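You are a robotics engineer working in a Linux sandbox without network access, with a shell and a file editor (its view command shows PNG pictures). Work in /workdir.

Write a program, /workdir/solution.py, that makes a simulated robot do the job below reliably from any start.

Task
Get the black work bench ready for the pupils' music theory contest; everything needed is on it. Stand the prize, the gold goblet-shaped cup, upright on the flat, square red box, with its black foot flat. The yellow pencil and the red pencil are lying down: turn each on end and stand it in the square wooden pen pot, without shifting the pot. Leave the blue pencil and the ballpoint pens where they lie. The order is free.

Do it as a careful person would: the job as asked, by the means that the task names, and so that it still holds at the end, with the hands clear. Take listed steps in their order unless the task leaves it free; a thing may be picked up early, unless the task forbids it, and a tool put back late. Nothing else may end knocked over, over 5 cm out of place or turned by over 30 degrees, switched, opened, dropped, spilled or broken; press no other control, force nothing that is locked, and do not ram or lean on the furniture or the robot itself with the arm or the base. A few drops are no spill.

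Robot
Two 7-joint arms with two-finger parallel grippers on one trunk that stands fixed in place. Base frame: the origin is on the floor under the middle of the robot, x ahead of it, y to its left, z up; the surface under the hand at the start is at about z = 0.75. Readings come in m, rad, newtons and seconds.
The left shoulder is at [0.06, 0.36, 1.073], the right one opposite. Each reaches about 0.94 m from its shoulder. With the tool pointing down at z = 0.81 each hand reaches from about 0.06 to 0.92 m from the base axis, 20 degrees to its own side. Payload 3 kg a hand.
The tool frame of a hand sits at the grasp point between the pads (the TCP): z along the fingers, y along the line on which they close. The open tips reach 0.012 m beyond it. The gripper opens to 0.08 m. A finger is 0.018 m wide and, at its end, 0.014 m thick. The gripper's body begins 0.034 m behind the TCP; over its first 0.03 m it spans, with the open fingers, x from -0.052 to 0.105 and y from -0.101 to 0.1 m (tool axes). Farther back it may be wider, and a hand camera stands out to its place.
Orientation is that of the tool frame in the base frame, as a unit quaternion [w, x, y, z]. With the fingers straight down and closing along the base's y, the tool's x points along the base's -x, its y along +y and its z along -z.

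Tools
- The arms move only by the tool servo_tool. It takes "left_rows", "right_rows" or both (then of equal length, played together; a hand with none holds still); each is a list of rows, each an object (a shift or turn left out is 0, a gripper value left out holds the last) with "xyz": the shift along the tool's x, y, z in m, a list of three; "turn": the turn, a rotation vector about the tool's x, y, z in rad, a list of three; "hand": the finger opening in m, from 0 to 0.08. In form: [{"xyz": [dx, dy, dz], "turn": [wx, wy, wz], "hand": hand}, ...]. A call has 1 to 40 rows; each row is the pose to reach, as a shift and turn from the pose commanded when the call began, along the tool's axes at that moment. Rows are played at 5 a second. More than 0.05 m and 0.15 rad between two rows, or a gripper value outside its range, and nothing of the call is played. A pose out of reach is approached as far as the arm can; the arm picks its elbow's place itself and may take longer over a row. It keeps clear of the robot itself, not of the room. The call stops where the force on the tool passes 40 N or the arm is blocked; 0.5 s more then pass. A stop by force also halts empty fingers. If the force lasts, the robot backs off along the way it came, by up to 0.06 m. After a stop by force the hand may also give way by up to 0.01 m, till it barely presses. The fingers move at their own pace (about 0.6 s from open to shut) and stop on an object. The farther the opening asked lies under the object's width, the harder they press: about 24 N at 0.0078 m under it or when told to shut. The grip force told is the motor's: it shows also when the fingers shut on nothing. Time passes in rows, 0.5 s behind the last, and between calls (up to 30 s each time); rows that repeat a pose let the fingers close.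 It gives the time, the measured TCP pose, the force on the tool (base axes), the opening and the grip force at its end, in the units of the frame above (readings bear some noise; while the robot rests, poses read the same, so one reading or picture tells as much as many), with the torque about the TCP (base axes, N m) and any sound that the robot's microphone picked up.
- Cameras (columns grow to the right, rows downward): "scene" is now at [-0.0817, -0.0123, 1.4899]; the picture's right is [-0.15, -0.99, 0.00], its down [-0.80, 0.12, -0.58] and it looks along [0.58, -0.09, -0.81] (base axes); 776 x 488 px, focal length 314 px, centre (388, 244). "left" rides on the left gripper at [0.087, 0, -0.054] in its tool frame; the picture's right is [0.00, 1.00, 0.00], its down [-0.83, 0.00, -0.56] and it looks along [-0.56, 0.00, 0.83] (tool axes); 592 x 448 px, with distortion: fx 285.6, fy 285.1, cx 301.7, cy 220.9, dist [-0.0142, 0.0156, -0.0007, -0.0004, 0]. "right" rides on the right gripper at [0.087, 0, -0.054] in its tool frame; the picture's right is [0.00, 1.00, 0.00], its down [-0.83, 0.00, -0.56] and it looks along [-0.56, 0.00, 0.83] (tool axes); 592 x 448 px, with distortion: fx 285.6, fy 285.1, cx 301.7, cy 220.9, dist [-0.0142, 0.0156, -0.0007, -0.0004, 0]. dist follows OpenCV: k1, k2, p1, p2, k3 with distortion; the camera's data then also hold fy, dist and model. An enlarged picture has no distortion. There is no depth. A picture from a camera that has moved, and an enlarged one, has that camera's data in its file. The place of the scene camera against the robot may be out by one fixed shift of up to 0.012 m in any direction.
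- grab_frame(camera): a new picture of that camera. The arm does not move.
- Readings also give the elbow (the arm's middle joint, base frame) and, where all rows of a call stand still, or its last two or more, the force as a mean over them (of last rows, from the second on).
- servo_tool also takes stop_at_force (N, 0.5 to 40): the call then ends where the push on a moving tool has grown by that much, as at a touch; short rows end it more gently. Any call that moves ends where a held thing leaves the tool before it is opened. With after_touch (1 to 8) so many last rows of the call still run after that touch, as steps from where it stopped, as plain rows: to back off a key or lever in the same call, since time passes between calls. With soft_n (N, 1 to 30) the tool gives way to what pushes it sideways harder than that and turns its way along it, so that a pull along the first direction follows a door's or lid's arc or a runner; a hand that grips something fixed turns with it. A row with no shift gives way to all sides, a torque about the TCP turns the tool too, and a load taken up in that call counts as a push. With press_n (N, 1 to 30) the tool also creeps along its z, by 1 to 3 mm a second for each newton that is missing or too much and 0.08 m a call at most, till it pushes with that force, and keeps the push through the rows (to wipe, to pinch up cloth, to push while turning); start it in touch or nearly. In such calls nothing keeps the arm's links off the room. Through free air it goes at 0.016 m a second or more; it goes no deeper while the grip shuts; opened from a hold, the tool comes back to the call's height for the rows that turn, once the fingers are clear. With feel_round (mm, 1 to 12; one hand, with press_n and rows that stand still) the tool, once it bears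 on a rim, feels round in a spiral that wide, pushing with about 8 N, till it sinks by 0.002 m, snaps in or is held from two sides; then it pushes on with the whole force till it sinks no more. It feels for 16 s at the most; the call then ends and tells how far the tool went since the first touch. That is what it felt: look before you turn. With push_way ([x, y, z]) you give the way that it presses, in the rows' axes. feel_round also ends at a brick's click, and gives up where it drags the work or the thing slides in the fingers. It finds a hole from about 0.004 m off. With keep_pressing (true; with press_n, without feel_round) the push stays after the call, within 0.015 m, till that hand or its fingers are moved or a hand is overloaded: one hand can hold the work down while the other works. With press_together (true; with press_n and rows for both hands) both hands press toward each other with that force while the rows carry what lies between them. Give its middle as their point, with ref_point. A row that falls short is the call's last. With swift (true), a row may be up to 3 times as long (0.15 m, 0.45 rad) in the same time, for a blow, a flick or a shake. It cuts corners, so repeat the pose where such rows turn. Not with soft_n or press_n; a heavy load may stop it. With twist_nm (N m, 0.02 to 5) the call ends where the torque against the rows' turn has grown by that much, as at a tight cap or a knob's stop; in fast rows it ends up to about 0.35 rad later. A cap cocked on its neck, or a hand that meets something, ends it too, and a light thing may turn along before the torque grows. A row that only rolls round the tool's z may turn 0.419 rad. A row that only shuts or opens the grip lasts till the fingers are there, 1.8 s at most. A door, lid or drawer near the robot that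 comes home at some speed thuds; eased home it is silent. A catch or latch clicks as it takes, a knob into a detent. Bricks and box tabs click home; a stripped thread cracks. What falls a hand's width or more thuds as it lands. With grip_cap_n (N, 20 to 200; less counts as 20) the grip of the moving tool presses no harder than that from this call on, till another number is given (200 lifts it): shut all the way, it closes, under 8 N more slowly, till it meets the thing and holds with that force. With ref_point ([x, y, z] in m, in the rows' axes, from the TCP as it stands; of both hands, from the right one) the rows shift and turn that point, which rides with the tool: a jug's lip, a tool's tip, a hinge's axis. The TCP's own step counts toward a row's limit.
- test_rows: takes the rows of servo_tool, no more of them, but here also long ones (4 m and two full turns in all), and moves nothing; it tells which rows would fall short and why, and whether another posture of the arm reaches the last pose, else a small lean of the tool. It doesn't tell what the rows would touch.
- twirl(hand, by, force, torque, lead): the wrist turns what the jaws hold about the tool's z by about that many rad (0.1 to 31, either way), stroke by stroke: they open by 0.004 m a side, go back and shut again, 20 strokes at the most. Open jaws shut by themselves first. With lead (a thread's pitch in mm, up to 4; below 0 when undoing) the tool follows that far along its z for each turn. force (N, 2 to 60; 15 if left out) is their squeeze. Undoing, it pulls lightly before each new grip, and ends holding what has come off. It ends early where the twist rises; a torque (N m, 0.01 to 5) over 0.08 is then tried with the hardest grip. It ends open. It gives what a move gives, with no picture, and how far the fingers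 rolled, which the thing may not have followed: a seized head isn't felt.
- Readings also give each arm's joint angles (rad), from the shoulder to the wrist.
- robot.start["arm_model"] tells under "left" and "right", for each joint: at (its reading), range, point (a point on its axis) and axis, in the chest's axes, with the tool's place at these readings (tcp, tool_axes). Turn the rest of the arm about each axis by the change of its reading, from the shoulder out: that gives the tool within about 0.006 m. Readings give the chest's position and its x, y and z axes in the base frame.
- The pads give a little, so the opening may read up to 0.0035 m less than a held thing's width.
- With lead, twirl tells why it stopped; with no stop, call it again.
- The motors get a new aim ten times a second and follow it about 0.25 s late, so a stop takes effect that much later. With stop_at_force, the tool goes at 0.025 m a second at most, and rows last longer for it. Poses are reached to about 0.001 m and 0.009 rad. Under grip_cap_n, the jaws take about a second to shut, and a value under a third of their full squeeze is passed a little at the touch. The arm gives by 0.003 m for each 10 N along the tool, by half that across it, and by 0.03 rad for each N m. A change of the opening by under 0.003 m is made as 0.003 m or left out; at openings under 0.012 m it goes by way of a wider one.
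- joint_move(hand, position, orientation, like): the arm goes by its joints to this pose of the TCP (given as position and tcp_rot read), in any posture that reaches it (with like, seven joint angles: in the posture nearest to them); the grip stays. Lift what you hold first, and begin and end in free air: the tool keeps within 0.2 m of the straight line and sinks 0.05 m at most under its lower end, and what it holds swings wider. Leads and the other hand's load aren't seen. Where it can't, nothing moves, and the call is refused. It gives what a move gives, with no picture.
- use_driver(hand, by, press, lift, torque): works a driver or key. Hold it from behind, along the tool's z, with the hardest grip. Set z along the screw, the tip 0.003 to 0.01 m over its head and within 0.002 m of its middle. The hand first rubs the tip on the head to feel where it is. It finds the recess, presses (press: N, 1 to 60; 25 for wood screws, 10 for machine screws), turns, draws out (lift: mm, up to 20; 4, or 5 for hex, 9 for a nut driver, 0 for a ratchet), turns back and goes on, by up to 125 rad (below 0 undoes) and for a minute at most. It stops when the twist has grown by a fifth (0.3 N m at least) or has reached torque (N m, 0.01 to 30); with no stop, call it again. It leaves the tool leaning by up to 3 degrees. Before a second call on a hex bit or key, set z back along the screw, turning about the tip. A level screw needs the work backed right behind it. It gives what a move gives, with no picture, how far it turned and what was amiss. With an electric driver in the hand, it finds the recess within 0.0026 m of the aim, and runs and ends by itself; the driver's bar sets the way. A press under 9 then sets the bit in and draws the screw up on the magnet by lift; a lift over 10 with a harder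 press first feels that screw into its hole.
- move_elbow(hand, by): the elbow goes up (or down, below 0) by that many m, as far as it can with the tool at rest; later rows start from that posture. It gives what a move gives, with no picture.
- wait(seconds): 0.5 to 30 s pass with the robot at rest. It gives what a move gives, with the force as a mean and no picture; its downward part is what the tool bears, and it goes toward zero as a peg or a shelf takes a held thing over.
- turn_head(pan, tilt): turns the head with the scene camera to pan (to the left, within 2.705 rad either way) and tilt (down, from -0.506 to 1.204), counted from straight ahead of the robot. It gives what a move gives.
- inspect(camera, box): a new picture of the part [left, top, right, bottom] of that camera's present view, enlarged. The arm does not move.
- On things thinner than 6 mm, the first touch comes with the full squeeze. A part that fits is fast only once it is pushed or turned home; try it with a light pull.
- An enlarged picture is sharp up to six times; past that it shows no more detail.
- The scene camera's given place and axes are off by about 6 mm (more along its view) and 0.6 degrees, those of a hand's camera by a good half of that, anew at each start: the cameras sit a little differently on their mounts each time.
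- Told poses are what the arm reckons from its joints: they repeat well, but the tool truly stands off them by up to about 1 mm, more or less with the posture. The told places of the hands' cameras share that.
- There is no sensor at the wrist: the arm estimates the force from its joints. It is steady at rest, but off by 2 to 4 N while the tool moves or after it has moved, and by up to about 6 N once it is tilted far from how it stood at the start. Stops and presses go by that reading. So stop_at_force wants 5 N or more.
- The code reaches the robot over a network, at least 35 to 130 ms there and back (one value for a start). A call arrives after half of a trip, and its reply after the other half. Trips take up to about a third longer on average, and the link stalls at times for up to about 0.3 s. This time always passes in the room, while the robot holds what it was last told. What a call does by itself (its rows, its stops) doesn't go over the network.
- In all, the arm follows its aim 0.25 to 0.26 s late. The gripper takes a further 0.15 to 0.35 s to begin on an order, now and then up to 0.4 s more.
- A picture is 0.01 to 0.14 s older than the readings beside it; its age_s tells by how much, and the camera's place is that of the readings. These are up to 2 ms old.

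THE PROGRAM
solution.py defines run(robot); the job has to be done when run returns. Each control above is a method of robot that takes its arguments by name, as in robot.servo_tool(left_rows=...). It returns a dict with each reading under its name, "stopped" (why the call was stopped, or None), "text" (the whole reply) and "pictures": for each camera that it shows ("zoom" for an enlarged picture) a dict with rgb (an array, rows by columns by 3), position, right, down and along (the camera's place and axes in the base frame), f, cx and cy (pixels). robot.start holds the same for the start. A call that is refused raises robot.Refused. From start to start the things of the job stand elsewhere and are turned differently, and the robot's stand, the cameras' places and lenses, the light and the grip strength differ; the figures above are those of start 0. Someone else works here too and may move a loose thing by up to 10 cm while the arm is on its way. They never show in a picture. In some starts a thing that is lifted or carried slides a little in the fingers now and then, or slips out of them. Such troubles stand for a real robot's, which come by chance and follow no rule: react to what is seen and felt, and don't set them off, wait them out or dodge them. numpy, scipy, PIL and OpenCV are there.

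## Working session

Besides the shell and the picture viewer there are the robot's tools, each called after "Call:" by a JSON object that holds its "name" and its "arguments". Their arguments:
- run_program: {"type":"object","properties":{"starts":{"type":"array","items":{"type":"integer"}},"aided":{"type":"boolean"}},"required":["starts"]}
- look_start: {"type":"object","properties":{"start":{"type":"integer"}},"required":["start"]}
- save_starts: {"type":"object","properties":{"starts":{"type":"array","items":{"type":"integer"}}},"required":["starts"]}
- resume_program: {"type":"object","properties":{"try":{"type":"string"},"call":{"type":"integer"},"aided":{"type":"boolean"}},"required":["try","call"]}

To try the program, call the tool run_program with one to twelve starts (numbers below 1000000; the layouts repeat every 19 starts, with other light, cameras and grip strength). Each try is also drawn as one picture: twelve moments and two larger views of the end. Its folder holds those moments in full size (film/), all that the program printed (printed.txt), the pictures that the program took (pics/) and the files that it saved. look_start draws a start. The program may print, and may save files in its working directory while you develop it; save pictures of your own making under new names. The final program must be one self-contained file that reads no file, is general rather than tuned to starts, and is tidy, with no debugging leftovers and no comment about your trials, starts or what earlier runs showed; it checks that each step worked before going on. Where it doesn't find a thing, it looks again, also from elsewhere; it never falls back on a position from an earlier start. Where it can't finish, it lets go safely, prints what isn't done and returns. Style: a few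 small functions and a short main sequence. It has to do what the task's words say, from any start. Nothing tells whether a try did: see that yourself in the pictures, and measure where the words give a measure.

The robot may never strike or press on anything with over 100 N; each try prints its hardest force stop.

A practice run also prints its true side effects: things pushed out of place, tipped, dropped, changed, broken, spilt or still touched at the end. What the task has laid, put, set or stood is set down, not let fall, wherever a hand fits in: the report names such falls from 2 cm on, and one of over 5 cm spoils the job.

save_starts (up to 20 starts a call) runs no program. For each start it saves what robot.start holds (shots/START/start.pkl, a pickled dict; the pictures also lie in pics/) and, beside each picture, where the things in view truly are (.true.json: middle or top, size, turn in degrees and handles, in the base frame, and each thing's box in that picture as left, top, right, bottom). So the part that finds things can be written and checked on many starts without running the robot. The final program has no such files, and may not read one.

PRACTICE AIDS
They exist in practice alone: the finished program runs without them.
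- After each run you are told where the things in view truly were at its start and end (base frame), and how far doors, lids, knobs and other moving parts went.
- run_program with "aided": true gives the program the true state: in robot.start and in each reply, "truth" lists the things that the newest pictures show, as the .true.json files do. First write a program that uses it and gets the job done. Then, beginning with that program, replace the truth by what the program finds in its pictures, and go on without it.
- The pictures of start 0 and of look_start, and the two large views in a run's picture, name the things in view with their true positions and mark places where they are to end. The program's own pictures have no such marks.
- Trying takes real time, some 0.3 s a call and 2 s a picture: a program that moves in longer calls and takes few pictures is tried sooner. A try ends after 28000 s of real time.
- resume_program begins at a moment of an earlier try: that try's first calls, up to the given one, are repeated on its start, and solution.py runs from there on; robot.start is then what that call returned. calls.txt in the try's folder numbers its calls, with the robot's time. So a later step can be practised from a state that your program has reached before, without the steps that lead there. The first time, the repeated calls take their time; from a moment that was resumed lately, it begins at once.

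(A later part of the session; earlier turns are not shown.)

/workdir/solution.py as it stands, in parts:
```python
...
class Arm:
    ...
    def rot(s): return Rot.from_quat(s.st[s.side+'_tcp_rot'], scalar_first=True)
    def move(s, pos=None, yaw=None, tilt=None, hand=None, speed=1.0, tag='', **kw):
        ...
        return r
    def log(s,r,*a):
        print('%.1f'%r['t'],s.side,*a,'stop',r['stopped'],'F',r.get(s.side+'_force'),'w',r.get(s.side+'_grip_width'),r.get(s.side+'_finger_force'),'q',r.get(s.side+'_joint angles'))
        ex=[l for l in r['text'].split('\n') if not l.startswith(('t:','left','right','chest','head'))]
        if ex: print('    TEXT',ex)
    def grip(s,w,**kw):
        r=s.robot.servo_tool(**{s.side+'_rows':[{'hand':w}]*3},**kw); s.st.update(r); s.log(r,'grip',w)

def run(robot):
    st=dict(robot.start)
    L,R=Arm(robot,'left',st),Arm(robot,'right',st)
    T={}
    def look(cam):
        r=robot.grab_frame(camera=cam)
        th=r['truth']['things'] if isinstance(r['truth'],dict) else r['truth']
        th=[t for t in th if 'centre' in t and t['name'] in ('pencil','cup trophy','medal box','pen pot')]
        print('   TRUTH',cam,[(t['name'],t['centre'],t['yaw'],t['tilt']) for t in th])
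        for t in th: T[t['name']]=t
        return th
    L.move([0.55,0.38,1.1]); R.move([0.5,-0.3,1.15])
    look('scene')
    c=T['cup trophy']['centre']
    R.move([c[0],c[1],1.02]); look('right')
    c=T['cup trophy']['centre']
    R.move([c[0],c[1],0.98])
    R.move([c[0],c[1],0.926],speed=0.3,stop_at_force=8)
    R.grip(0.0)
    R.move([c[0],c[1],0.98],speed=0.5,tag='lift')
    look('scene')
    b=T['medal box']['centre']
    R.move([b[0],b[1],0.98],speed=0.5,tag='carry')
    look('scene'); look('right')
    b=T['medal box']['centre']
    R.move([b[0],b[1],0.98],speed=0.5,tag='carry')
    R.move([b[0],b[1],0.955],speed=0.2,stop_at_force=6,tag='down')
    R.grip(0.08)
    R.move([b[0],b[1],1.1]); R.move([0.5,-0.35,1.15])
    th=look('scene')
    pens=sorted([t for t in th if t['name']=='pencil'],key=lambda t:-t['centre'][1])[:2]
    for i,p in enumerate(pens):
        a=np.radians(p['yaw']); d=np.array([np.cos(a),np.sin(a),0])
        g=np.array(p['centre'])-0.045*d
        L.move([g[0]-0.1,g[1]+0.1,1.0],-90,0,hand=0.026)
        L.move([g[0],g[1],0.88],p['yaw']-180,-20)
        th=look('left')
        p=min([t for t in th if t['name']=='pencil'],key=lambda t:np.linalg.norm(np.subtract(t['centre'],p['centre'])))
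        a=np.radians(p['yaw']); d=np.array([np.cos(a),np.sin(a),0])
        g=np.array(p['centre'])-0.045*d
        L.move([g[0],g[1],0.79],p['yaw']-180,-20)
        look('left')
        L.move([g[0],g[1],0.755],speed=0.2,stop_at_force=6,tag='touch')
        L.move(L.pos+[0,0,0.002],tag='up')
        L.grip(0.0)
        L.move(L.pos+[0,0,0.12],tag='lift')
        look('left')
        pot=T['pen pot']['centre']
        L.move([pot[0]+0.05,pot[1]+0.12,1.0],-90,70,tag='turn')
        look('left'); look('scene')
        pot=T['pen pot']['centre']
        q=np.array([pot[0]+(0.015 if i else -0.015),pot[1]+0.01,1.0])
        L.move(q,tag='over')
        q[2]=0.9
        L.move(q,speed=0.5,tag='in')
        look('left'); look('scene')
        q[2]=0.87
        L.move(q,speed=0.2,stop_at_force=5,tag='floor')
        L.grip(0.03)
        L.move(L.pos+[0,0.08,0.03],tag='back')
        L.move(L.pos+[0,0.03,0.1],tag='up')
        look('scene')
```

Call:
{"name": "run_program", "arguments": {"starts": [11], "aided": true}}

```text
start 11: the program ran to its end; ended at 94 s after 63 calls; force stops 1, the hardest at 40 N; side effects: none; picture: runs/003_start11/film.png
truly, at the start (base frame, m): cup trophy middle [0.493, -0.056, 0.85], turned 22.0 degrees; medal box middle [0.52, -0.324, 0.767], turned -135.0 degrees; pencil middle [0.76, 0.202, 0.754], turned -6.0 degrees; pen pot top [0.59, 0.08, 0.755], turned 0.0 degrees; pencil middle [0.76, 0.167, 0.754], turned -2.0 degrees; pen pot middle [0.59, 0.08, 0.795], turned 0.0 degrees; battery tester test key middle [0.713, -0.17, 0.774], slid to -0.0 (shut 0.0, open 0.003); mobile phone home key middle [0.716, -0.307, 0.759], slid to -0.0 (shut 0.0, open 0.001); battery tester middle [0.748, -0.17, 0.761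], turned -90.0 degrees; mobile phone middle [0.78, -0.3, 0.754], turned -84.0 degrees; label printer power key middle [0.724, -0.444, 0.776], slid to -0.0 (shut 0.0, open 0.003); battery tester bay spring middle [0.78, -0.145, 0.768], slid to -0.0 (shut 0.0, open 0.003); pencil middle [0.76, 0.132, 0.754], turned 2.0 degrees; label printer letter z key middle [0.749, -0.442, 0.776], slid to -0.0 (shut 0.0, open 0.003); label printer letter a key middle [0.767, -0.437, 0.776], slid to -0.0 (shut 0.0, open 0.003); label printer letter x key middle [0.749, -0.459, 0.776], slid to -0.0 (shut 0.0, open 0.003)
truly, at the end (base frame, m): cup trophy middle [0.496, -0.056, 0.85], turned 26.0 degrees; medal box middle [0.52, -0.324, 0.767], turned -135.0 degrees; pencil middle [0.577, 0.096, 0.819], turned -89.0 degrees; pen pot top [0.59, 0.08, 0.755], turned 0.0 degrees; pencil middle [0.606, 0.079, 0.835], turned -115.0 degrees; pen pot middle [0.59, 0.08, 0.795], turned 0.0 degrees; pencil middle [0.76, 0.132, 0.754], turned 2.0 degrees; air conditioner remote battery cover middle [0.704, -0.01, 0.78], turned to 0.0 degrees (shut 0.0, open 115.0); air conditioner remote cooler key middle [0.752, 0.006, 0.774], slid to -0.0 (shut 0.0, open 0.003); air conditioner remote warmer key middle [0.776, 0.006, 0.774], slid to -0.0 (shut 0.0, open 0.003); air conditioner remote timer key middle [0.752, -0.026, 0.774], slid to -0.0 (shut 0.0, open 0.003); air conditioner remote power key middle [0.8, 0.006, 0.774], slid to -0.0 (shut 0.0, open 0.003); air conditioner remote middle [0.77, -0.01, 0.761], turned -90.0 degrees; air conditioner remote swing key middle [0.776, -0.026, 0.774], slid to -0.0 (shut 0.0, open 0.003); air conditioner remote mode key middle [0.8, -0.026, 0.774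], slid to -0.0 (shut 0.0, open 0.003); pencil eraser middle [0.92, 0.17, 0.756], turned 20.0 degrees
truly, parts that move: battery tester test key slides from 0 (shut) to 3 (open) mm: -0 at the start, -0 to -0 on the way, -0 at the end; mobile phone home key slides from 0 (shut) to 1 (open) mm: -0 at the start, -0 to -0 on the way, -0 at the end; label printer power key slides from 0 (shut) to 3 (open) mm: -0 at the start, -0 to -0 on the way, -0 at the end; battery tester bay spring slides from 0 (shut) to 3 (open) mm: -0 at the start, -0 to -0 on the way, -0 at the end; label printer letter z key slides from 0 (shut) to 3 (open) mm: -0 at the start, -0 to -0 on the way, -0 at the end; label printer letter a key slides from 0 (shut) to 3 (open) mm: -0 at the start, -0 to -0 on the way, -0 at the end; label printer letter x key slides from 0 (shut) to 3 (open) mm: -0 at the start, -0 to -0 on the way, -0 at the end; label printer letter q key slides from 0 (shut) to 3 (open) mm: -0 at the start, -0 to -0 on the way, -0 at the end
, [0.641, 0.187, 0.955], 82.0, 90), ('pen pot', [0.59, 0.08, 0.795], 0.0, 0), ('pencil', [0.76, 0.132, 0.754], 2.0, 30)]
85.2 left over [0.605 0.09  1.   ] err [-0.5  0.  -0.6] 0.08 stop None F [-1.7, 0.9, 1.5] w 0.0059 43.0 q [-0.777, 0.541, 1.089, 2.131, 1.122, 0.812, -2.239]
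    TEXT ['stops so far: 1, the hardest at 40 N']
87.3 left in [0.605 0.09  0.9  ] err [ 0.1 -0.8 -0.1] 0.08 stop None F [-1.8, -1.6, 1.8] w 0.0059 43.2 q [-0.656, 0.77, 0.96, 2.094, 1.084, 0.7, -2.395]
    TEXT ['stops so far: 1, the hardest at 40 N']
   TRUTH left [('cup trophy', [0.496, -0.056, 0.85], 26.0, 0), ('medal box', [0.52, -0.324, 0.767], -135.0, 0), ('pencil', [0.577, 0.096, 0.819], -89.0, 123), ('pencil', [0.606, 0.076, 0.854], 76.0, 90), ('pen pot', [0.59, 0.08, 0.795], 0.0, 0), ('pencil', [0.76, 0.132, 0.754], 2.0, 30)]
   TRUTH scene [('cup trophy', [0.496, -0.056, 0.85], 26.0, 0), ('medal box', [0.52, -0.324, 0.767], -135.0, 0), ('pencil', [0.577, 0.096, 0.819], -89.0, 123), ('pencil', [0.605, 0.076, 0.854], 76.0, 90), ('pen pot', [0.59, 0.08, 0.795], 0.0, 0), ('pencil', [0.76, 0.132, 0.754], 2.0, 30)]
89.4 left floor [0.605 0.09  0.87 ] err [ 0.6  0.3 11.9] 0.22 stop stopped in row 5 (left hand): the force on the tool changed by as much as was asked; the commanded pose now lies on the row's line, as far along as the tool got F [-2.0, 1.7, 2.4] w 0.0059 42.5 q [-0.639, 0.81, 0.935, 2.08, 1.073, 0.688, -2.414]
    TEXT ['stops so far: 1, the hardest at 40 N', "stopped in row 5 (left hand): the force on the tool changed by as much as was asked; the commanded pose now lies on the row's line, as far along as the tool got"]
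91.0 left grip 0.03 stop None F [-2.0, 1.7, 2.5] w 0.03 0.0 q [-0.639, 0.81, 0.935, 2.08, 1.073, 0.688, -2.414]
    TEXT ['stops so far: 1, the hardest at 40 N']
92.3 left back [0.6057 0.1704 0.9118] err [-0.1 -0.3 -0.4] 0.32 stop None F [-1.2, 0.1, 2.8] w 0.03 0.0 q [-0.803, 0.686, 0.925, 2.133, 1.002, 0.864, -2.372]
    TEXT ['stops so far: 1, the hardest at 40 N']
94.0 left up [0.6056 0.2001 1.0114] err [0.1 0.1 0.2] 0.16 stop None F [0.4, 0.8, 1.0] w 0.03 0.0 q [-0.974, 0.435, 1.033, 2.152, 1.042, 1.059, -2.244]
    TEXT ['stops so far: 1, the hardest at 40 N']
   TRUTH scene [('cup trophy', [0.496, -0.056, 0.85], 26.0, 0), ('medal box', [0.52, -0.324, 0.767], -135.0, 0), ('pencil', [0.577, 0.096, 0.819], -89.0, 123), ('pencil', [0.606, 0.078, 0.835], 65.0, 90), ('pen pot', [0.59, 0.08, 0.795], 0.0, 0), ('pencil', [0.76, 0.132, 0.754], 2.0, 30)]
```

```bash
cd /workdir; grep -v "stops so far: 1, the hardest at 40 N'\]" runs/003_start11/printed.txt | cut -c1-420 | head -56
```

```text
1.8 left  [0.55 0.38 1.1 ] err [-0.4 -0.2  0.4] 0.0 stop None F [-2.5, -2.2, 0.2] w 0.0801 0.0 q [-0.028, -0.194, -0.012, 2.211, -0.002, 1.124, -0.038]
3.6 right  [ 0.5  -0.3   1.15] err [-0.6  0.4  0. ] 0.11 stop None F [-1.6, 1.2, -0.9] w 0.0801 0.1 q [0.082, -0.365, 0.047, 2.25, 0.017, 1.253, 0.122]
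   TRUTH scene [('cup trophy', [0.493, -0.056, 0.85], 22.0, 0), ('medal box', [0.52, -0.324, 0.767], -135.0, 0), ('pencil', [0.76, 0.202, 0.754], -6.0, 30), ('pencil', [0.76, 0.167, 0.754], -2.0, 30), ('pen pot', [0.59, 0.08, 0.795], 0.0, 0)]
6.5 right  [ 0.493 -0.056  1.02 ] err [ 0.  -0.3  0. ] 0.0 stop None F [-2.1, -0.4, 0.8] w 0.0801 0.0 q [0.264, 0.002, 0.347, 2.204, -0.002, 0.935, 0.613]
   TRUTH right [('cup trophy', [0.493, -0.056, 0.85], 22.0, 0), ('medal box', [0.52, -0.324, 0.767], -135.0, 0), ('pencil', [0.76, 0.202, 0.754], -6.0, 30), ('pencil', [0.76, 0.167, 0.754], -2.0, 30), ('pen pot', [0.59, 0.08, 0.795], 0.0, 0), ('pencil', [0.76, 0.132, 0.754], 2.0, 30)]
7.7 right  [ 0.493 -0.056  0.98 ] err [-0.3 -0.5 -0.5] 0.0 stop None F [-1.2, 0.6, 0.1] w 0.0801 0.1 q [0.267, 0.065, 0.347, 2.248, -0.03, 0.834, 0.634]
10.7 right  [ 0.493 -0.056  0.926] err [-0.1 -0.2  0. ] 0.0 stop None F [-0.2, 1.7, 0.9] w 0.0801 0.0 q [0.276, 0.162, 0.337, 2.285, -0.082, 0.707, 0.67]
12.2 right grip 0.0 stop None F [-1.2, 0.6, 2.1] w 0.0689 43.0 q [0.276, 0.162, 0.337, 2.285, -0.082, 0.705, 0.67]
13.7 right lift [ 0.493 -0.056  0.98 ] err [0.3 0.6 1.1] 0.16 stop stopped in row 5 (right hand): the held thing left the tool; the commanded pose is now the measured one F [-2.1, 1.4, -0.3] w 0.0232 0.1 q [0.267, 0.063, 0.346, 2.243, -0.024, 0.84, 0.628]
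    TEXT ['stopped in row 5 (right hand): the held thing left the tool; the commanded pose is now the measured one']
   TRUTH scene [('cup trophy', [0.496, -0.056, 0.85], 26.0, 0), ('medal box', [0.52, -0.324, 0.767], -135.0, 0), ('pencil', [0.76, 0.202, 0.754], -6.0, 30), ('pencil', [0.76, 0.167, 0.754], -2.0, 30), ('pen pot', [0.59, 0.08, 0.795], 0.0, 0), ('pencil', [0.76, 0.132, 0.754], 2.0, 30)]
18.2 right carry [ 0.52  -0.324  0.98 ] err [ 0.7 -0.1  0. ] 0.26 stop None F [-1.3, 2.5, -0.8] w 0.0 30.8 q [0.019, -0.126, 0.059, 2.47, 0.014, 0.799, 0.066]
   TRUTH scene [('cup trophy', [0.496, -0.056, 0.85], 26.0, 0), ('medal box', [0.52, -0.324, 0.767], -135.0, 0), ('pencil', [0.76, 0.202, 0.754], -6.0, 30), ('pencil', [0.76, 0.167, 0.754], -2.0, 30)]
   TRUTH right [('cup trophy', [0.496, -0.056, 0.85], 26.0, 0), ('medal box', [0.52, -0.324, 0.767], -135.0, 0), ('pencil', [0.76, 0.202, 0.754], -6.0, 30), ('pencil', [0.76, 0.167, 0.754], -2.0, 30)]
19.4 right carry [ 0.52  -0.324  0.98 ] err [-0.3  0.3 -0.3] 0.38 stop None F [-0.3, 2.2, 0.1] w 0.0 30.9 q [0.019, -0.131, 0.059, 2.48, 0.014, 0.787, 0.066]
21.3 right down [ 0.52  -0.324  0.955] err [-0.1  0.   0.5] 0.53 stop None F [-0.6, 1.7, 0.8] w 0.0 30.8 q [0.017, -0.08, 0.063, 2.494, -0.003, 0.731, 0.08]
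23.4 right grip 0.08 stop None F [-0.6, 1.7, 0.7] w 0.0801 0.1 q [0.017, -0.08, 0.063, 2.494, -0.003, 0.731, 0.08]
25.2 right  [ 0.52  -0.324  1.1  ] err [-0.2 -0.8 -0.3] 0.49 stop None F [-0.2, 1.5, -1.8] w 0.0801 0.0 q [0.017, -0.283, 0.054, 2.304, 0.019, 1.119, 0.068]
26.4 right  [ 0.5  -0.35  1.15] err [-0.1 -1.  -0.3] 0.28 stop None F [-1.5, 1.0, -1.4] w 0.0801 0.0 q [-0.002, -0.375, 0.017, 2.262, 0.01, 1.255, 0.012]
   TRUTH scene [('cup trophy', [0.496, -0.056, 0.85], 26.0, 0), ('medal box', [0.52, -0.324, 0.767], -135.0, 0), ('pencil', [0.76, 0.202, 0.754], -6.0, 30), ('pencil', [0.76, 0.167, 0.754], -2.0, 30), ('pen pot', [0.59, 0.08, 0.795], 0.0, 0)]
31.0 left  [0.6152 0.3067 1.    ] err [ 0.2  0.2 -0.6] 0.26 stop None F [-3.0, -2.1, -0.7] w 0.0258 0.0 q [0.07, 0.112, 0.026, 2.122, -0.005, 0.911, -1.473]
35.8 left  [0.7152 0.2067 0.88  ] err [-0.1 -0.4  0.7] 0.32 stop None F [-1.5, -2.4, 0.2] w 0.0258 0.0 q [-0.021, 0.532, 0.237, 1.979, -0.463, 0.321, -2.67]
   TRUTH left [('cup trophy', [0.496, -0.056, 0.85], 26.0, 0), ('medal box', [0.52, -0.324, 0.767], -135.0, 0), ('pencil', [0.76, 0.202, 0.754], -6.0, 30), ('pencil', [0.76, 0.167, 0.754], -2.0, 30), ('pencil', [0.76, 0.132, 0.754], 2.0, 30), ('pen pot', [0.59, 0.08, 0.795], 0.0, 0)]
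37.5 left  [0.7152 0.2067 0.79  ] err [ 0.7 -0.8  0.2] 0.41 stop None F [-1.8, -0.9, 0.8] w 0.0258 0.0 q [0.063, 0.728, 0.126, 1.915, -0.555, 0.176, -2.567]
   TRUTH left [('cup trophy', [0.496, -0.056, 0.85], 26.0, 0), ('medal box', [0.52, -0.324, 0.767], -135.0, 0), ('pencil', [0.76, 0.202, 0.754], -6.0, 30), ('pencil', [0.76, 0.167, 0.754], -2.0, 30), ('pencil', [0.76, 0.132, 0.754], 2.0, 30), ('pen pot', [0.59, 0.08, 0.795], 0.0, 0)]
39.8 left touch [0.7152 0.2067 0.755 ] err [-0.   0.2  9.5] 0.23 stop stopped in row 7 (left hand): the force on the tool changed by as much as was asked; the commanded pose now lies on the row's line, as far along as the tool got F [-11.2, -0.2, 8.2] w 0.0258 0.1 q [0.106, 0.784, 0.075, 1.89, -0.548, 0.14, -2.56]
    TEXT ["stopped in row 7 (left hand): the force on the tool changed by as much as was asked; the commanded pose now lies on the row's line, as far along as the tool got"]
40.7 left up [0.7152 0.2069 0.7665] err [-0.1 -0.1  0.4] 0.32 stop None F [-1.2, -1.1, 0.5] w 0.0258 0.0 q [0.099, 0.78, 0.084, 1.892, -0.552, 0.141, -2.569]
42.3 left grip 0.0 stop None F [-1.3, -1.2, 0.5] w 0.0067 42.9 q [0.099, 0.78, 0.084, 1.892, -0.55, 0.141, -2.569]
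43.9 left lift [0.7151 0.2069 0.8868] err [ 0.   0.1 -0.3] 0.27 stop None F [-0.7, -1.5, -0.6] w 0.0067 43.4 q [-0.051, 0.525, 0.267, 1.979, -0.464, 0.337, -2.669]
   TRUTH left [('cup trophy', [0.496, -0.056, 0.85], 26.0, 0), ('medal box', [0.52, -0.324, 0.767], -135.0, 0), ('pencil', [0.76, 0.203, 0.873], -6.0, 30), ('pencil', [0.76, 0.167, 0.754], -2.0, 30), ('pencil', [0.76, 0.132, 0.754], 2.0, 30), ('pen pot', [0.59, 0.08, 0.795], 0.0, 0)]
50.0 left turn [0.64 0.2  1.  ] err [ 0.6  0.7 -0.2] 0.29 stop None F [0.5, 2.1, 2.3] w 0.0067 42.7 q [-0.503, 0.403, 0.527, 2.009, 1.155, 1.203, -2.283]
   TRUTH left [('cup trophy', [0.496, -0.056, 0.85], 26.0, 0), ('medal box', [0.52, -0.324, 0.767], -135.0, 0), ('pencil', [0.64, 0.187, 0.955], -154.0, 90), ('pencil', [0.76, 0.167, 0.754], -2.0, 30), ('pen pot', [0.59, 0.08, 0.795], 0.0, 0), ('pencil', [0.76, 0.132, 0.754], 2.0, 30)]
   TRUTH scene [('cup trophy', [0.496, -0.056, 0.85], 26.0, 0), ('medal box', [0.52, -0.324, 0.767], -135.0, 0), ('pencil', [0.64, 0.187, 0.955], -155.0, 90), ('pencil', [0.76, 0.167, 0.754], -2.0, 30), ('pen pot', [0.59, 0.08, 0.795], 0.0, 0), ('pencil', [0.76, 0.132, 0.754], 2.0, 30)]
52.0 left over [0.575 0.09  1.   ] err [ 0.2 -0.6  0. ] 0.33 stop None F [-0.4, 1.7, 1.0] w 0.0067 43.2 q [-0.4, 0.264, 0.649, 2.211, 1.393, 1.038, -2.349]
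54.2 left in [0.575 0.09  0.9  ] err [0.5 0.1 0.1] 0.29 stop None F [-2.9, -0.1, 1.8] w 0.0067 42.7 q [-0.347, 0.515, 0.6, 2.166, 1.381, 0.939, -2.532]
   TRUTH left [('cup trophy', [0.496, -0.056, 0.85], 26.0, 0), ('medal box', [0.52, -0.324, 0.767], -135.0, 0), ('pencil', [0.575, 0.077, 0.855], -160.0, 90), ('pencil', [0.76, 0.167, 0.754], -2.0, 30), ('pen pot', [0.59, 0.08, 0.795], 0.0, 0), ('pencil', [0.76, 0.132, 0.754], 2.0, 30)]
   TRUTH scene [('cup trophy', [0.496, -0.056, 0.85], 26.0, 0), ('medal box', [0.52, -0.324, 0.767], -135.0, 0), ('pencil', [0.575, 0.077, 0.855], -160.0, 90), ('pen pot', [0.59, 0.08, 0.795], 0.0, 0), ('pencil', [0.76, 0.132, 0.754], 2.0, 30)]
56.3 left floor [0.575 0.09  0.87 ] err [ 0.1  0.  10.2] 0.5 stop stopped in row 6 (left hand): the force on the tool changed by as much as was asked; the commanded pose now lies on the row's line, as far along as the tool got F [-1.0, -1.6, 1.8] w 0.0067 43.0 q [-0.337, 0.562, 0.592, 2.155, 1.396, 0.913, -2.581]
    TEXT ["stopped in row 6 (left hand): the force on the tool changed by as much as was asked; the commanded pose now lies on the row's line, as far along as the tool got"]
57.9 left grip 0.03 stop None F [-1.1, -1.6, 1.0] w 0.0297 0.1 q [-0.337, 0.562, 0.592, 2.157, 1.396, 0.915, -2.583]
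59.3 left back [0.5751 0.1701 0.9102] err [ 0.1 -0.2 -0.4] 0.12 stop None F [-1.2, -0.8, 1.9] w 0.0297 0.1 q [-0.456, 0.445, 0.531, 2.21, 1.276, 1.077, -2.522]
60.9 left up [0.5752 0.1999 1.0098] err [ 0.3  0.8 -0.3] 0.22 stop None F [-2.7, -1.0, 1.7] w 0.0297 0.0 q [-0.531, 0.201, 0.522, 2.238, 1.25, 1.255, -2.36]
   TRUTH scene [('cup trophy', [0.496, -0.056, 0.85], 26.0, 0), ('medal box', [0.52, -0.324, 0.767], -135.0, 0), ('pencil', [0.576, 0.109, 0.83], -91.0, 110), ('pencil', [0.76, 0.167, 0.754], -2.0, 30), ('pen pot', [0.59, 0.08, 0.795], 0.0, 0), ('pencil', [0.76, 0.132, 0.754], 2.0, 30)]
64.5 left  [0.615  0.2686 1.    ] err [ 0.4 -0.8  0.2] 0.36 stop None F [-1.0, -2.6, 0.0] w 0.0258 0.1 q [-0.271, 0.138, 0.445, 2.101, -0.07, 0.922, -1.356]
69.2 left  [0.715  0.1686 0.88  ] err [ 0.3  1.5 -0.1] 0.39 stop None F [0.1, -2.1, 0.3] w 0.0258 0.0 q [-0.18, 0.607, 0.471, 1.902, -0.801, 0.442, -2.313]
   TRUTH left [('cup trophy', [0.496, -0.056, 0.85], 26.0, 0), ('medal box', [0.52, -0.324, 0.767], -135.0, 0), ('pencil', [0.576, 0.109, 0.83], -91.0, 110), ('pencil', [0.76, 0.167, 0.754], -2.0, 30), ('pencil', [0.76, 0.132, 0.754], 2.0, 30), ('pen pot', [0.59, 0.08, 0.795], 0.0, 0)]
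70.6 left  [0.715  0.1686 0.79  ] err [-0.5 -0.5 -0.3] 0.37 stop None F [-0.7, -0.9, 1.0] w 0.0258 0.1 q [-0.094, 0.792, 0.356, 1.822, -0.956, 0.342, -2.185]
   TRUTH left [('cup trophy', [0.496, -0.056, 0.85], 26.0, 0), ('medal box', [0.52, -0.324, 0.767], -135.0, 0), ('pencil', [0.576, 0.109, 0.83], -91.0, 110), ('pencil', [0.76, 0.167, 0.754], -2.0, 30), ('pencil', [0.76, 0.132, 0.754], 2.0, 30), ('pen pot', [0.59, 0.08, 0.795], 0.0, 0)]
72.8 left touch [0.715  0.1686 0.755 ] err [-0.2 -0.2  9.7] 0.34 stop stopped in row 6 (left hand): the force on the tool passed its limit at 40 N (the readings are from after the stop); the commanded pose is now the measured one F [-2.4, -4.0, 1.7] w 0.0258 0.1 q [-0.063, 0.843, 0.316, 1.791, -0.99, 0.314, -2.143]
    TEXT ['stops so far: 1, the hardest at 40 N', 'stopped in row 6 (left hand): the force on the tool passed its limit at 40 N (the readings are from after the stop); the commanded pose is now the measured one']
74.0 left up [0.7148 0.1684 0.7667] err [ 0.   0.4 -0.5] 0.28 stop None F [-2.0, -1.0, -0.3] w 0.0258 0.0 q [-0.066, 0.841, 0.319, 1.792, -0.99, 0.314, -2.154]
75.8 left grip 0.0 stop None F [-1.4, -1.3, -0.5] w 0.0067 42.6 q [-0.066, 0.841, 0.319, 1.792, -0.99, 0.314, -2.154]
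77.3 left lift [0.7149 0.1688 0.8861] err [-1.3 -0.1  0.2] 0.2 stop None F [-0.3, -2.2, -1.7] w 0.0067 42.5 q [-0.206, 0.6, 0.504, 1.906, -0.801, 0.461, -2.314]
   TRUTH left [('cup trophy', [0.496, -0.056, 0.85], 26.0, 0), ('medal box', [0.52, -0.324, 0.767], -135.0, 0), ('pencil', [0.576, 0.109, 0.83], -91.0, 110), ('pencil', [0.759, 0.168, 0.874], -2.0, 30), ('pencil', [0.76, 0.132, 0.754], 2.0, 30), ('pen pot', [0.59, 0.08, 0.795], 0.0, 0)]
83.2 left turn [0.64 0.2  1.  ] err [0.7 0.2 0.6] 0.08 stop None F [-1.0, 1.2, 1.1] w 0.0059 43.2 q [-0.888, 0.562, 0.979, 2.037, 0.953, 1.012, -2.194]
```

View /workdir/runs/003_start11/film.png

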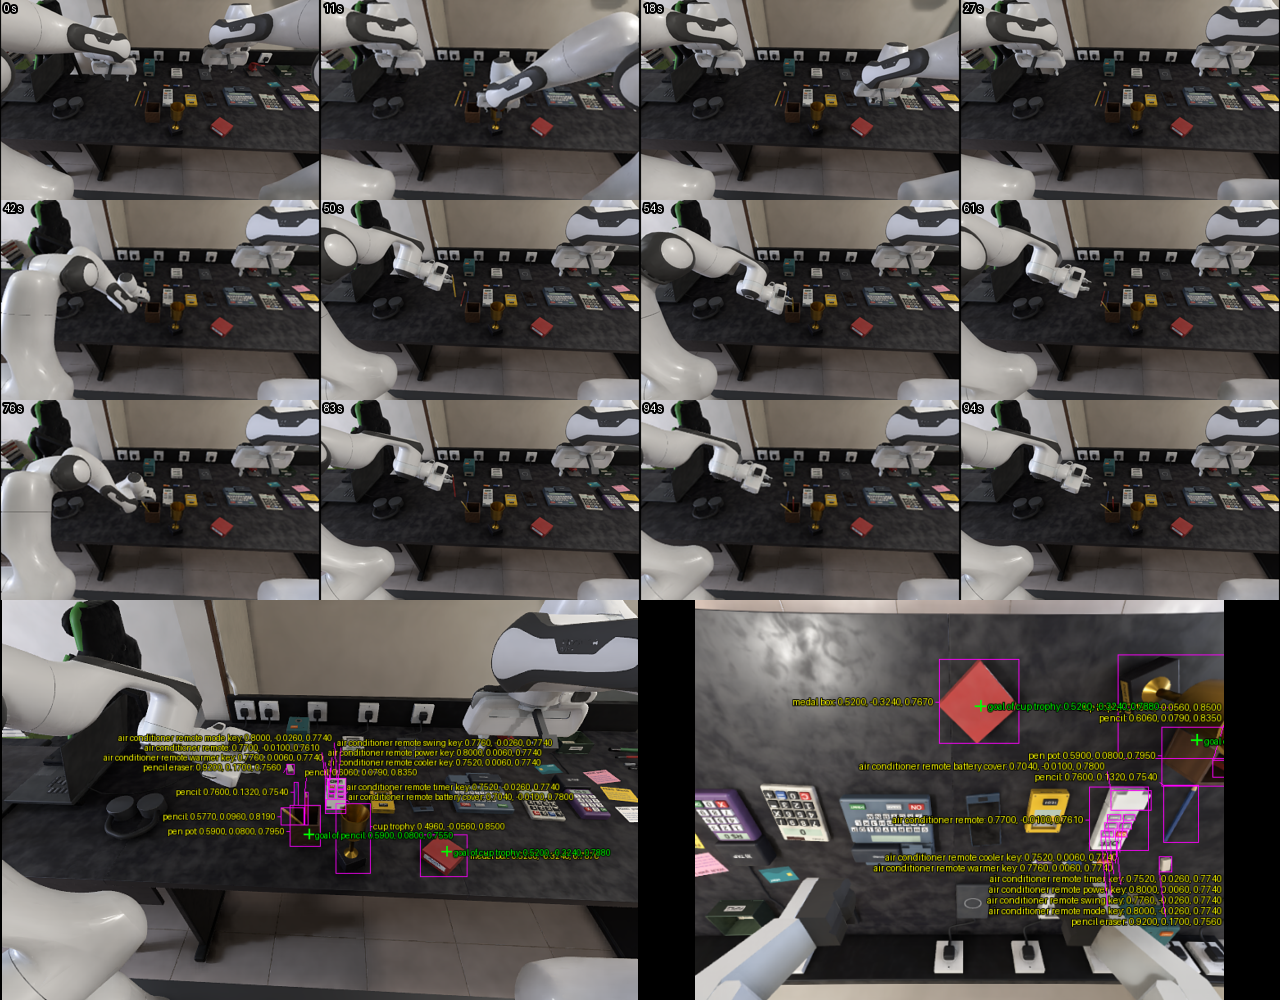

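```bash
cd /workdir; python3 - <<'E'
s=open('solution.py').read()
head=s[:s.index('def run(robot):')]
head=head.replace("ex=[l for l in r['text'].split('\\n') if not l.startswith(('t:','left','right','chest','head'))]","ex=[l for l in r['text'].split('\\n') if not l.startswith(('t:','left','right','chest','head','stop'))]").replace("'stop',r['stopped'],","'stop',(r['stopped'] or '')[:75],")
head=head.replace("    def log(s,r,*a):","""    def creep(s,depth,force=5):
        inv=s.rot.inv(); n=min(40,int(depth/0.001))
        rows=[{'xyz':list(inv.apply([0,0,-depth*(k+1)/n]))} for k in range(n)]
        r=s.robot.servo_tool(**{s.side+'_rows':rows},stop_at_force=force); s.st.update(r); s.log(r,'creep',s.pos); return r
    def log(s,r,*a):""")
body='''
def run(robot):
    st=dict(robot.start)
    L,R=Arm(robot,'left',st),Arm(robot,'right',st)
    T={}; shots=[]
    def look(cam,tag=''):
        r=robot.grab_frame(camera=cam)
        th=r['truth']['things'] if isinstance(r['truth'],dict) else r['truth']
        th=[t for t in th if 'centre' in t and t['name'] in ('pencil','cup trophy','medal box','pen pot')]
        print('   TRUTH',cam,tag,' '.join('%s%s y%d t%d'%(t['name'][:3]+t['name'][-1],t['centre'],t['yaw'],t['tilt']) for t in th))
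        for t in th: T[t['name']]=t
        p=dict(r['pictures'][cam]); p.update(tag=tag,cam=cam,truth=th,tcp=r.get(cam+'_position'),quat=r.get(cam+'_tcp_rot'))
        shots.append(p)
        return th
    try:
        job(robot,st,L,R,T,look)
    finally:
        pickle.dump(shots,open('p.pkl','wb'))

def job(robot,st,L,R,T,look):
    R.move([0.5,-0.35,1.15])
    for p,y,t in (([0.72,0.2,1.12],-130,-10),([0.65,0.14,1.08],-70,0),([0.5,0.2,1.15],0,0)):
        L.move(p,y,t); look('left','cal')
    L.move([0.5,0.4,1.15])
    for p,y,t in (([0.72,-0.2,1.12],130,-10),([0.65,-0.14,1.08],70,0),([0.5,-0.15,1.15],0,0)):
        R.move(p,y,t); look('right','cal')
    for k in range(4):
        c=T['cup trophy']['centre']
        R.move([c[0],c[1],1.04]); look('right','cup')
        c=T['cup trophy']['centre']
        R.move([c[0],c[1],0.98]); look('right','cup2')
        if np.linalg.norm(np.subtract(c,T['cup trophy']['centre']))>0.002: continue
        if T['cup trophy']['tilt']>5: break
        z=c[2]+0.076
        R.move([c[0],c[1],z],speed=0.3,stop_at_force=8)
        R.grip(0.0)
        r=R.move([c[0],c[1],0.98],speed=0.5,tag='lift')
        look('right','held')
        if r['stopped']:
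            R.move(R.pos+[0,0,0.05],hand=0.08); continue
        b=T['medal box']['centre']
        r=R.move([b[0],b[1],0.98],speed=0.5,tag='carry')
        look('right','overbox')
        if r['stopped']:
            R.move(R.pos+[0,0,0.05],hand=0.08); continue
        b=T['medal box']['centre']
        R.move([b[0],b[1],0.975],speed=0.5,tag='carry')
        R.creep(0.025)
        R.grip(0.08)
        R.move([b[0],b[1],1.1]); look('right','placed'); break
    pot=T['pen pot']['centre']
    R.move([pot[0],pot[1]-0.25,1.15],60,0)
    L.move([0.65,0.25,1.1],-90,0,hand=0.026)
    th=look('left','survey')
    pens=sorted([t for t in th if t['name']=='pencil'],key=lambda t:-t['centre'][1])[:2]
    for i,p in enumerate(pens):
      for k in range(3):
        a=np.radians(p['yaw']); d=np.array([np.cos(a),np.sin(a),0])
        g=np.array(p['centre'])-0.045*d
        L.move([g[0]-0.1,g[1]+0.1,1.0],-90,0,hand=0.026)
        L.move([g[0],g[1],0.88],p['yaw']-180,-20)
        th=look('left','pencil')
        p=min([t for t in th if t['name']=='pencil'],key=lambda t:np.linalg.norm(np.subtract(t['centre'],p['centre'])))
        a=np.radians(p['yaw']); d=np.array([np.cos(a),np.sin(a),0])
        g=np.array(p['centre'])-0.045*d
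        L.move([g[0],g[1],0.775],p['yaw']-180,-20)
        look('left','pencil2')
        L.creep(0.02)
        L.move(L.pos+[0,0,0.0015],tag='up')
        L.grip(0.0)
        r=L.move(L.pos+[0,0,0.12],tag='lift')
        look('left','held')
        if r['stopped']: continue
        pot=T['pen pot']['centre']
        r=L.move([pot[0]+0.05,pot[1]+0.12,1.0],-90,70,tag='turn')
        look('left','turned'); look('right','turned')
        if r['stopped']: break
        pot=T['pen pot']['centre']
        q=np.array([pot[0]+(0.022 if i else -0.022),pot[1]+0.022+0.012,1.0])
        L.move(q,tag='over')
        look('right','over')
        q[2]=0.895
        L.move(q,speed=0.5,tag='in')
        L.creep(0.03)
        L.move(L.pos+[0,0.007,0.0],tilt=73.5,speed=0.5)
        L.grip(0.03)
        L.move(L.pos+[0,0.08,0.03],tag='back')
        L.move(L.pos+[0,0.03,0.1],tag='up')
        look('right','done')
        break
    robot.wait(seconds=20)
    look('right','end')
'''
open('solution.py','w').write(head+body)
E
```

```text
(no output)
```

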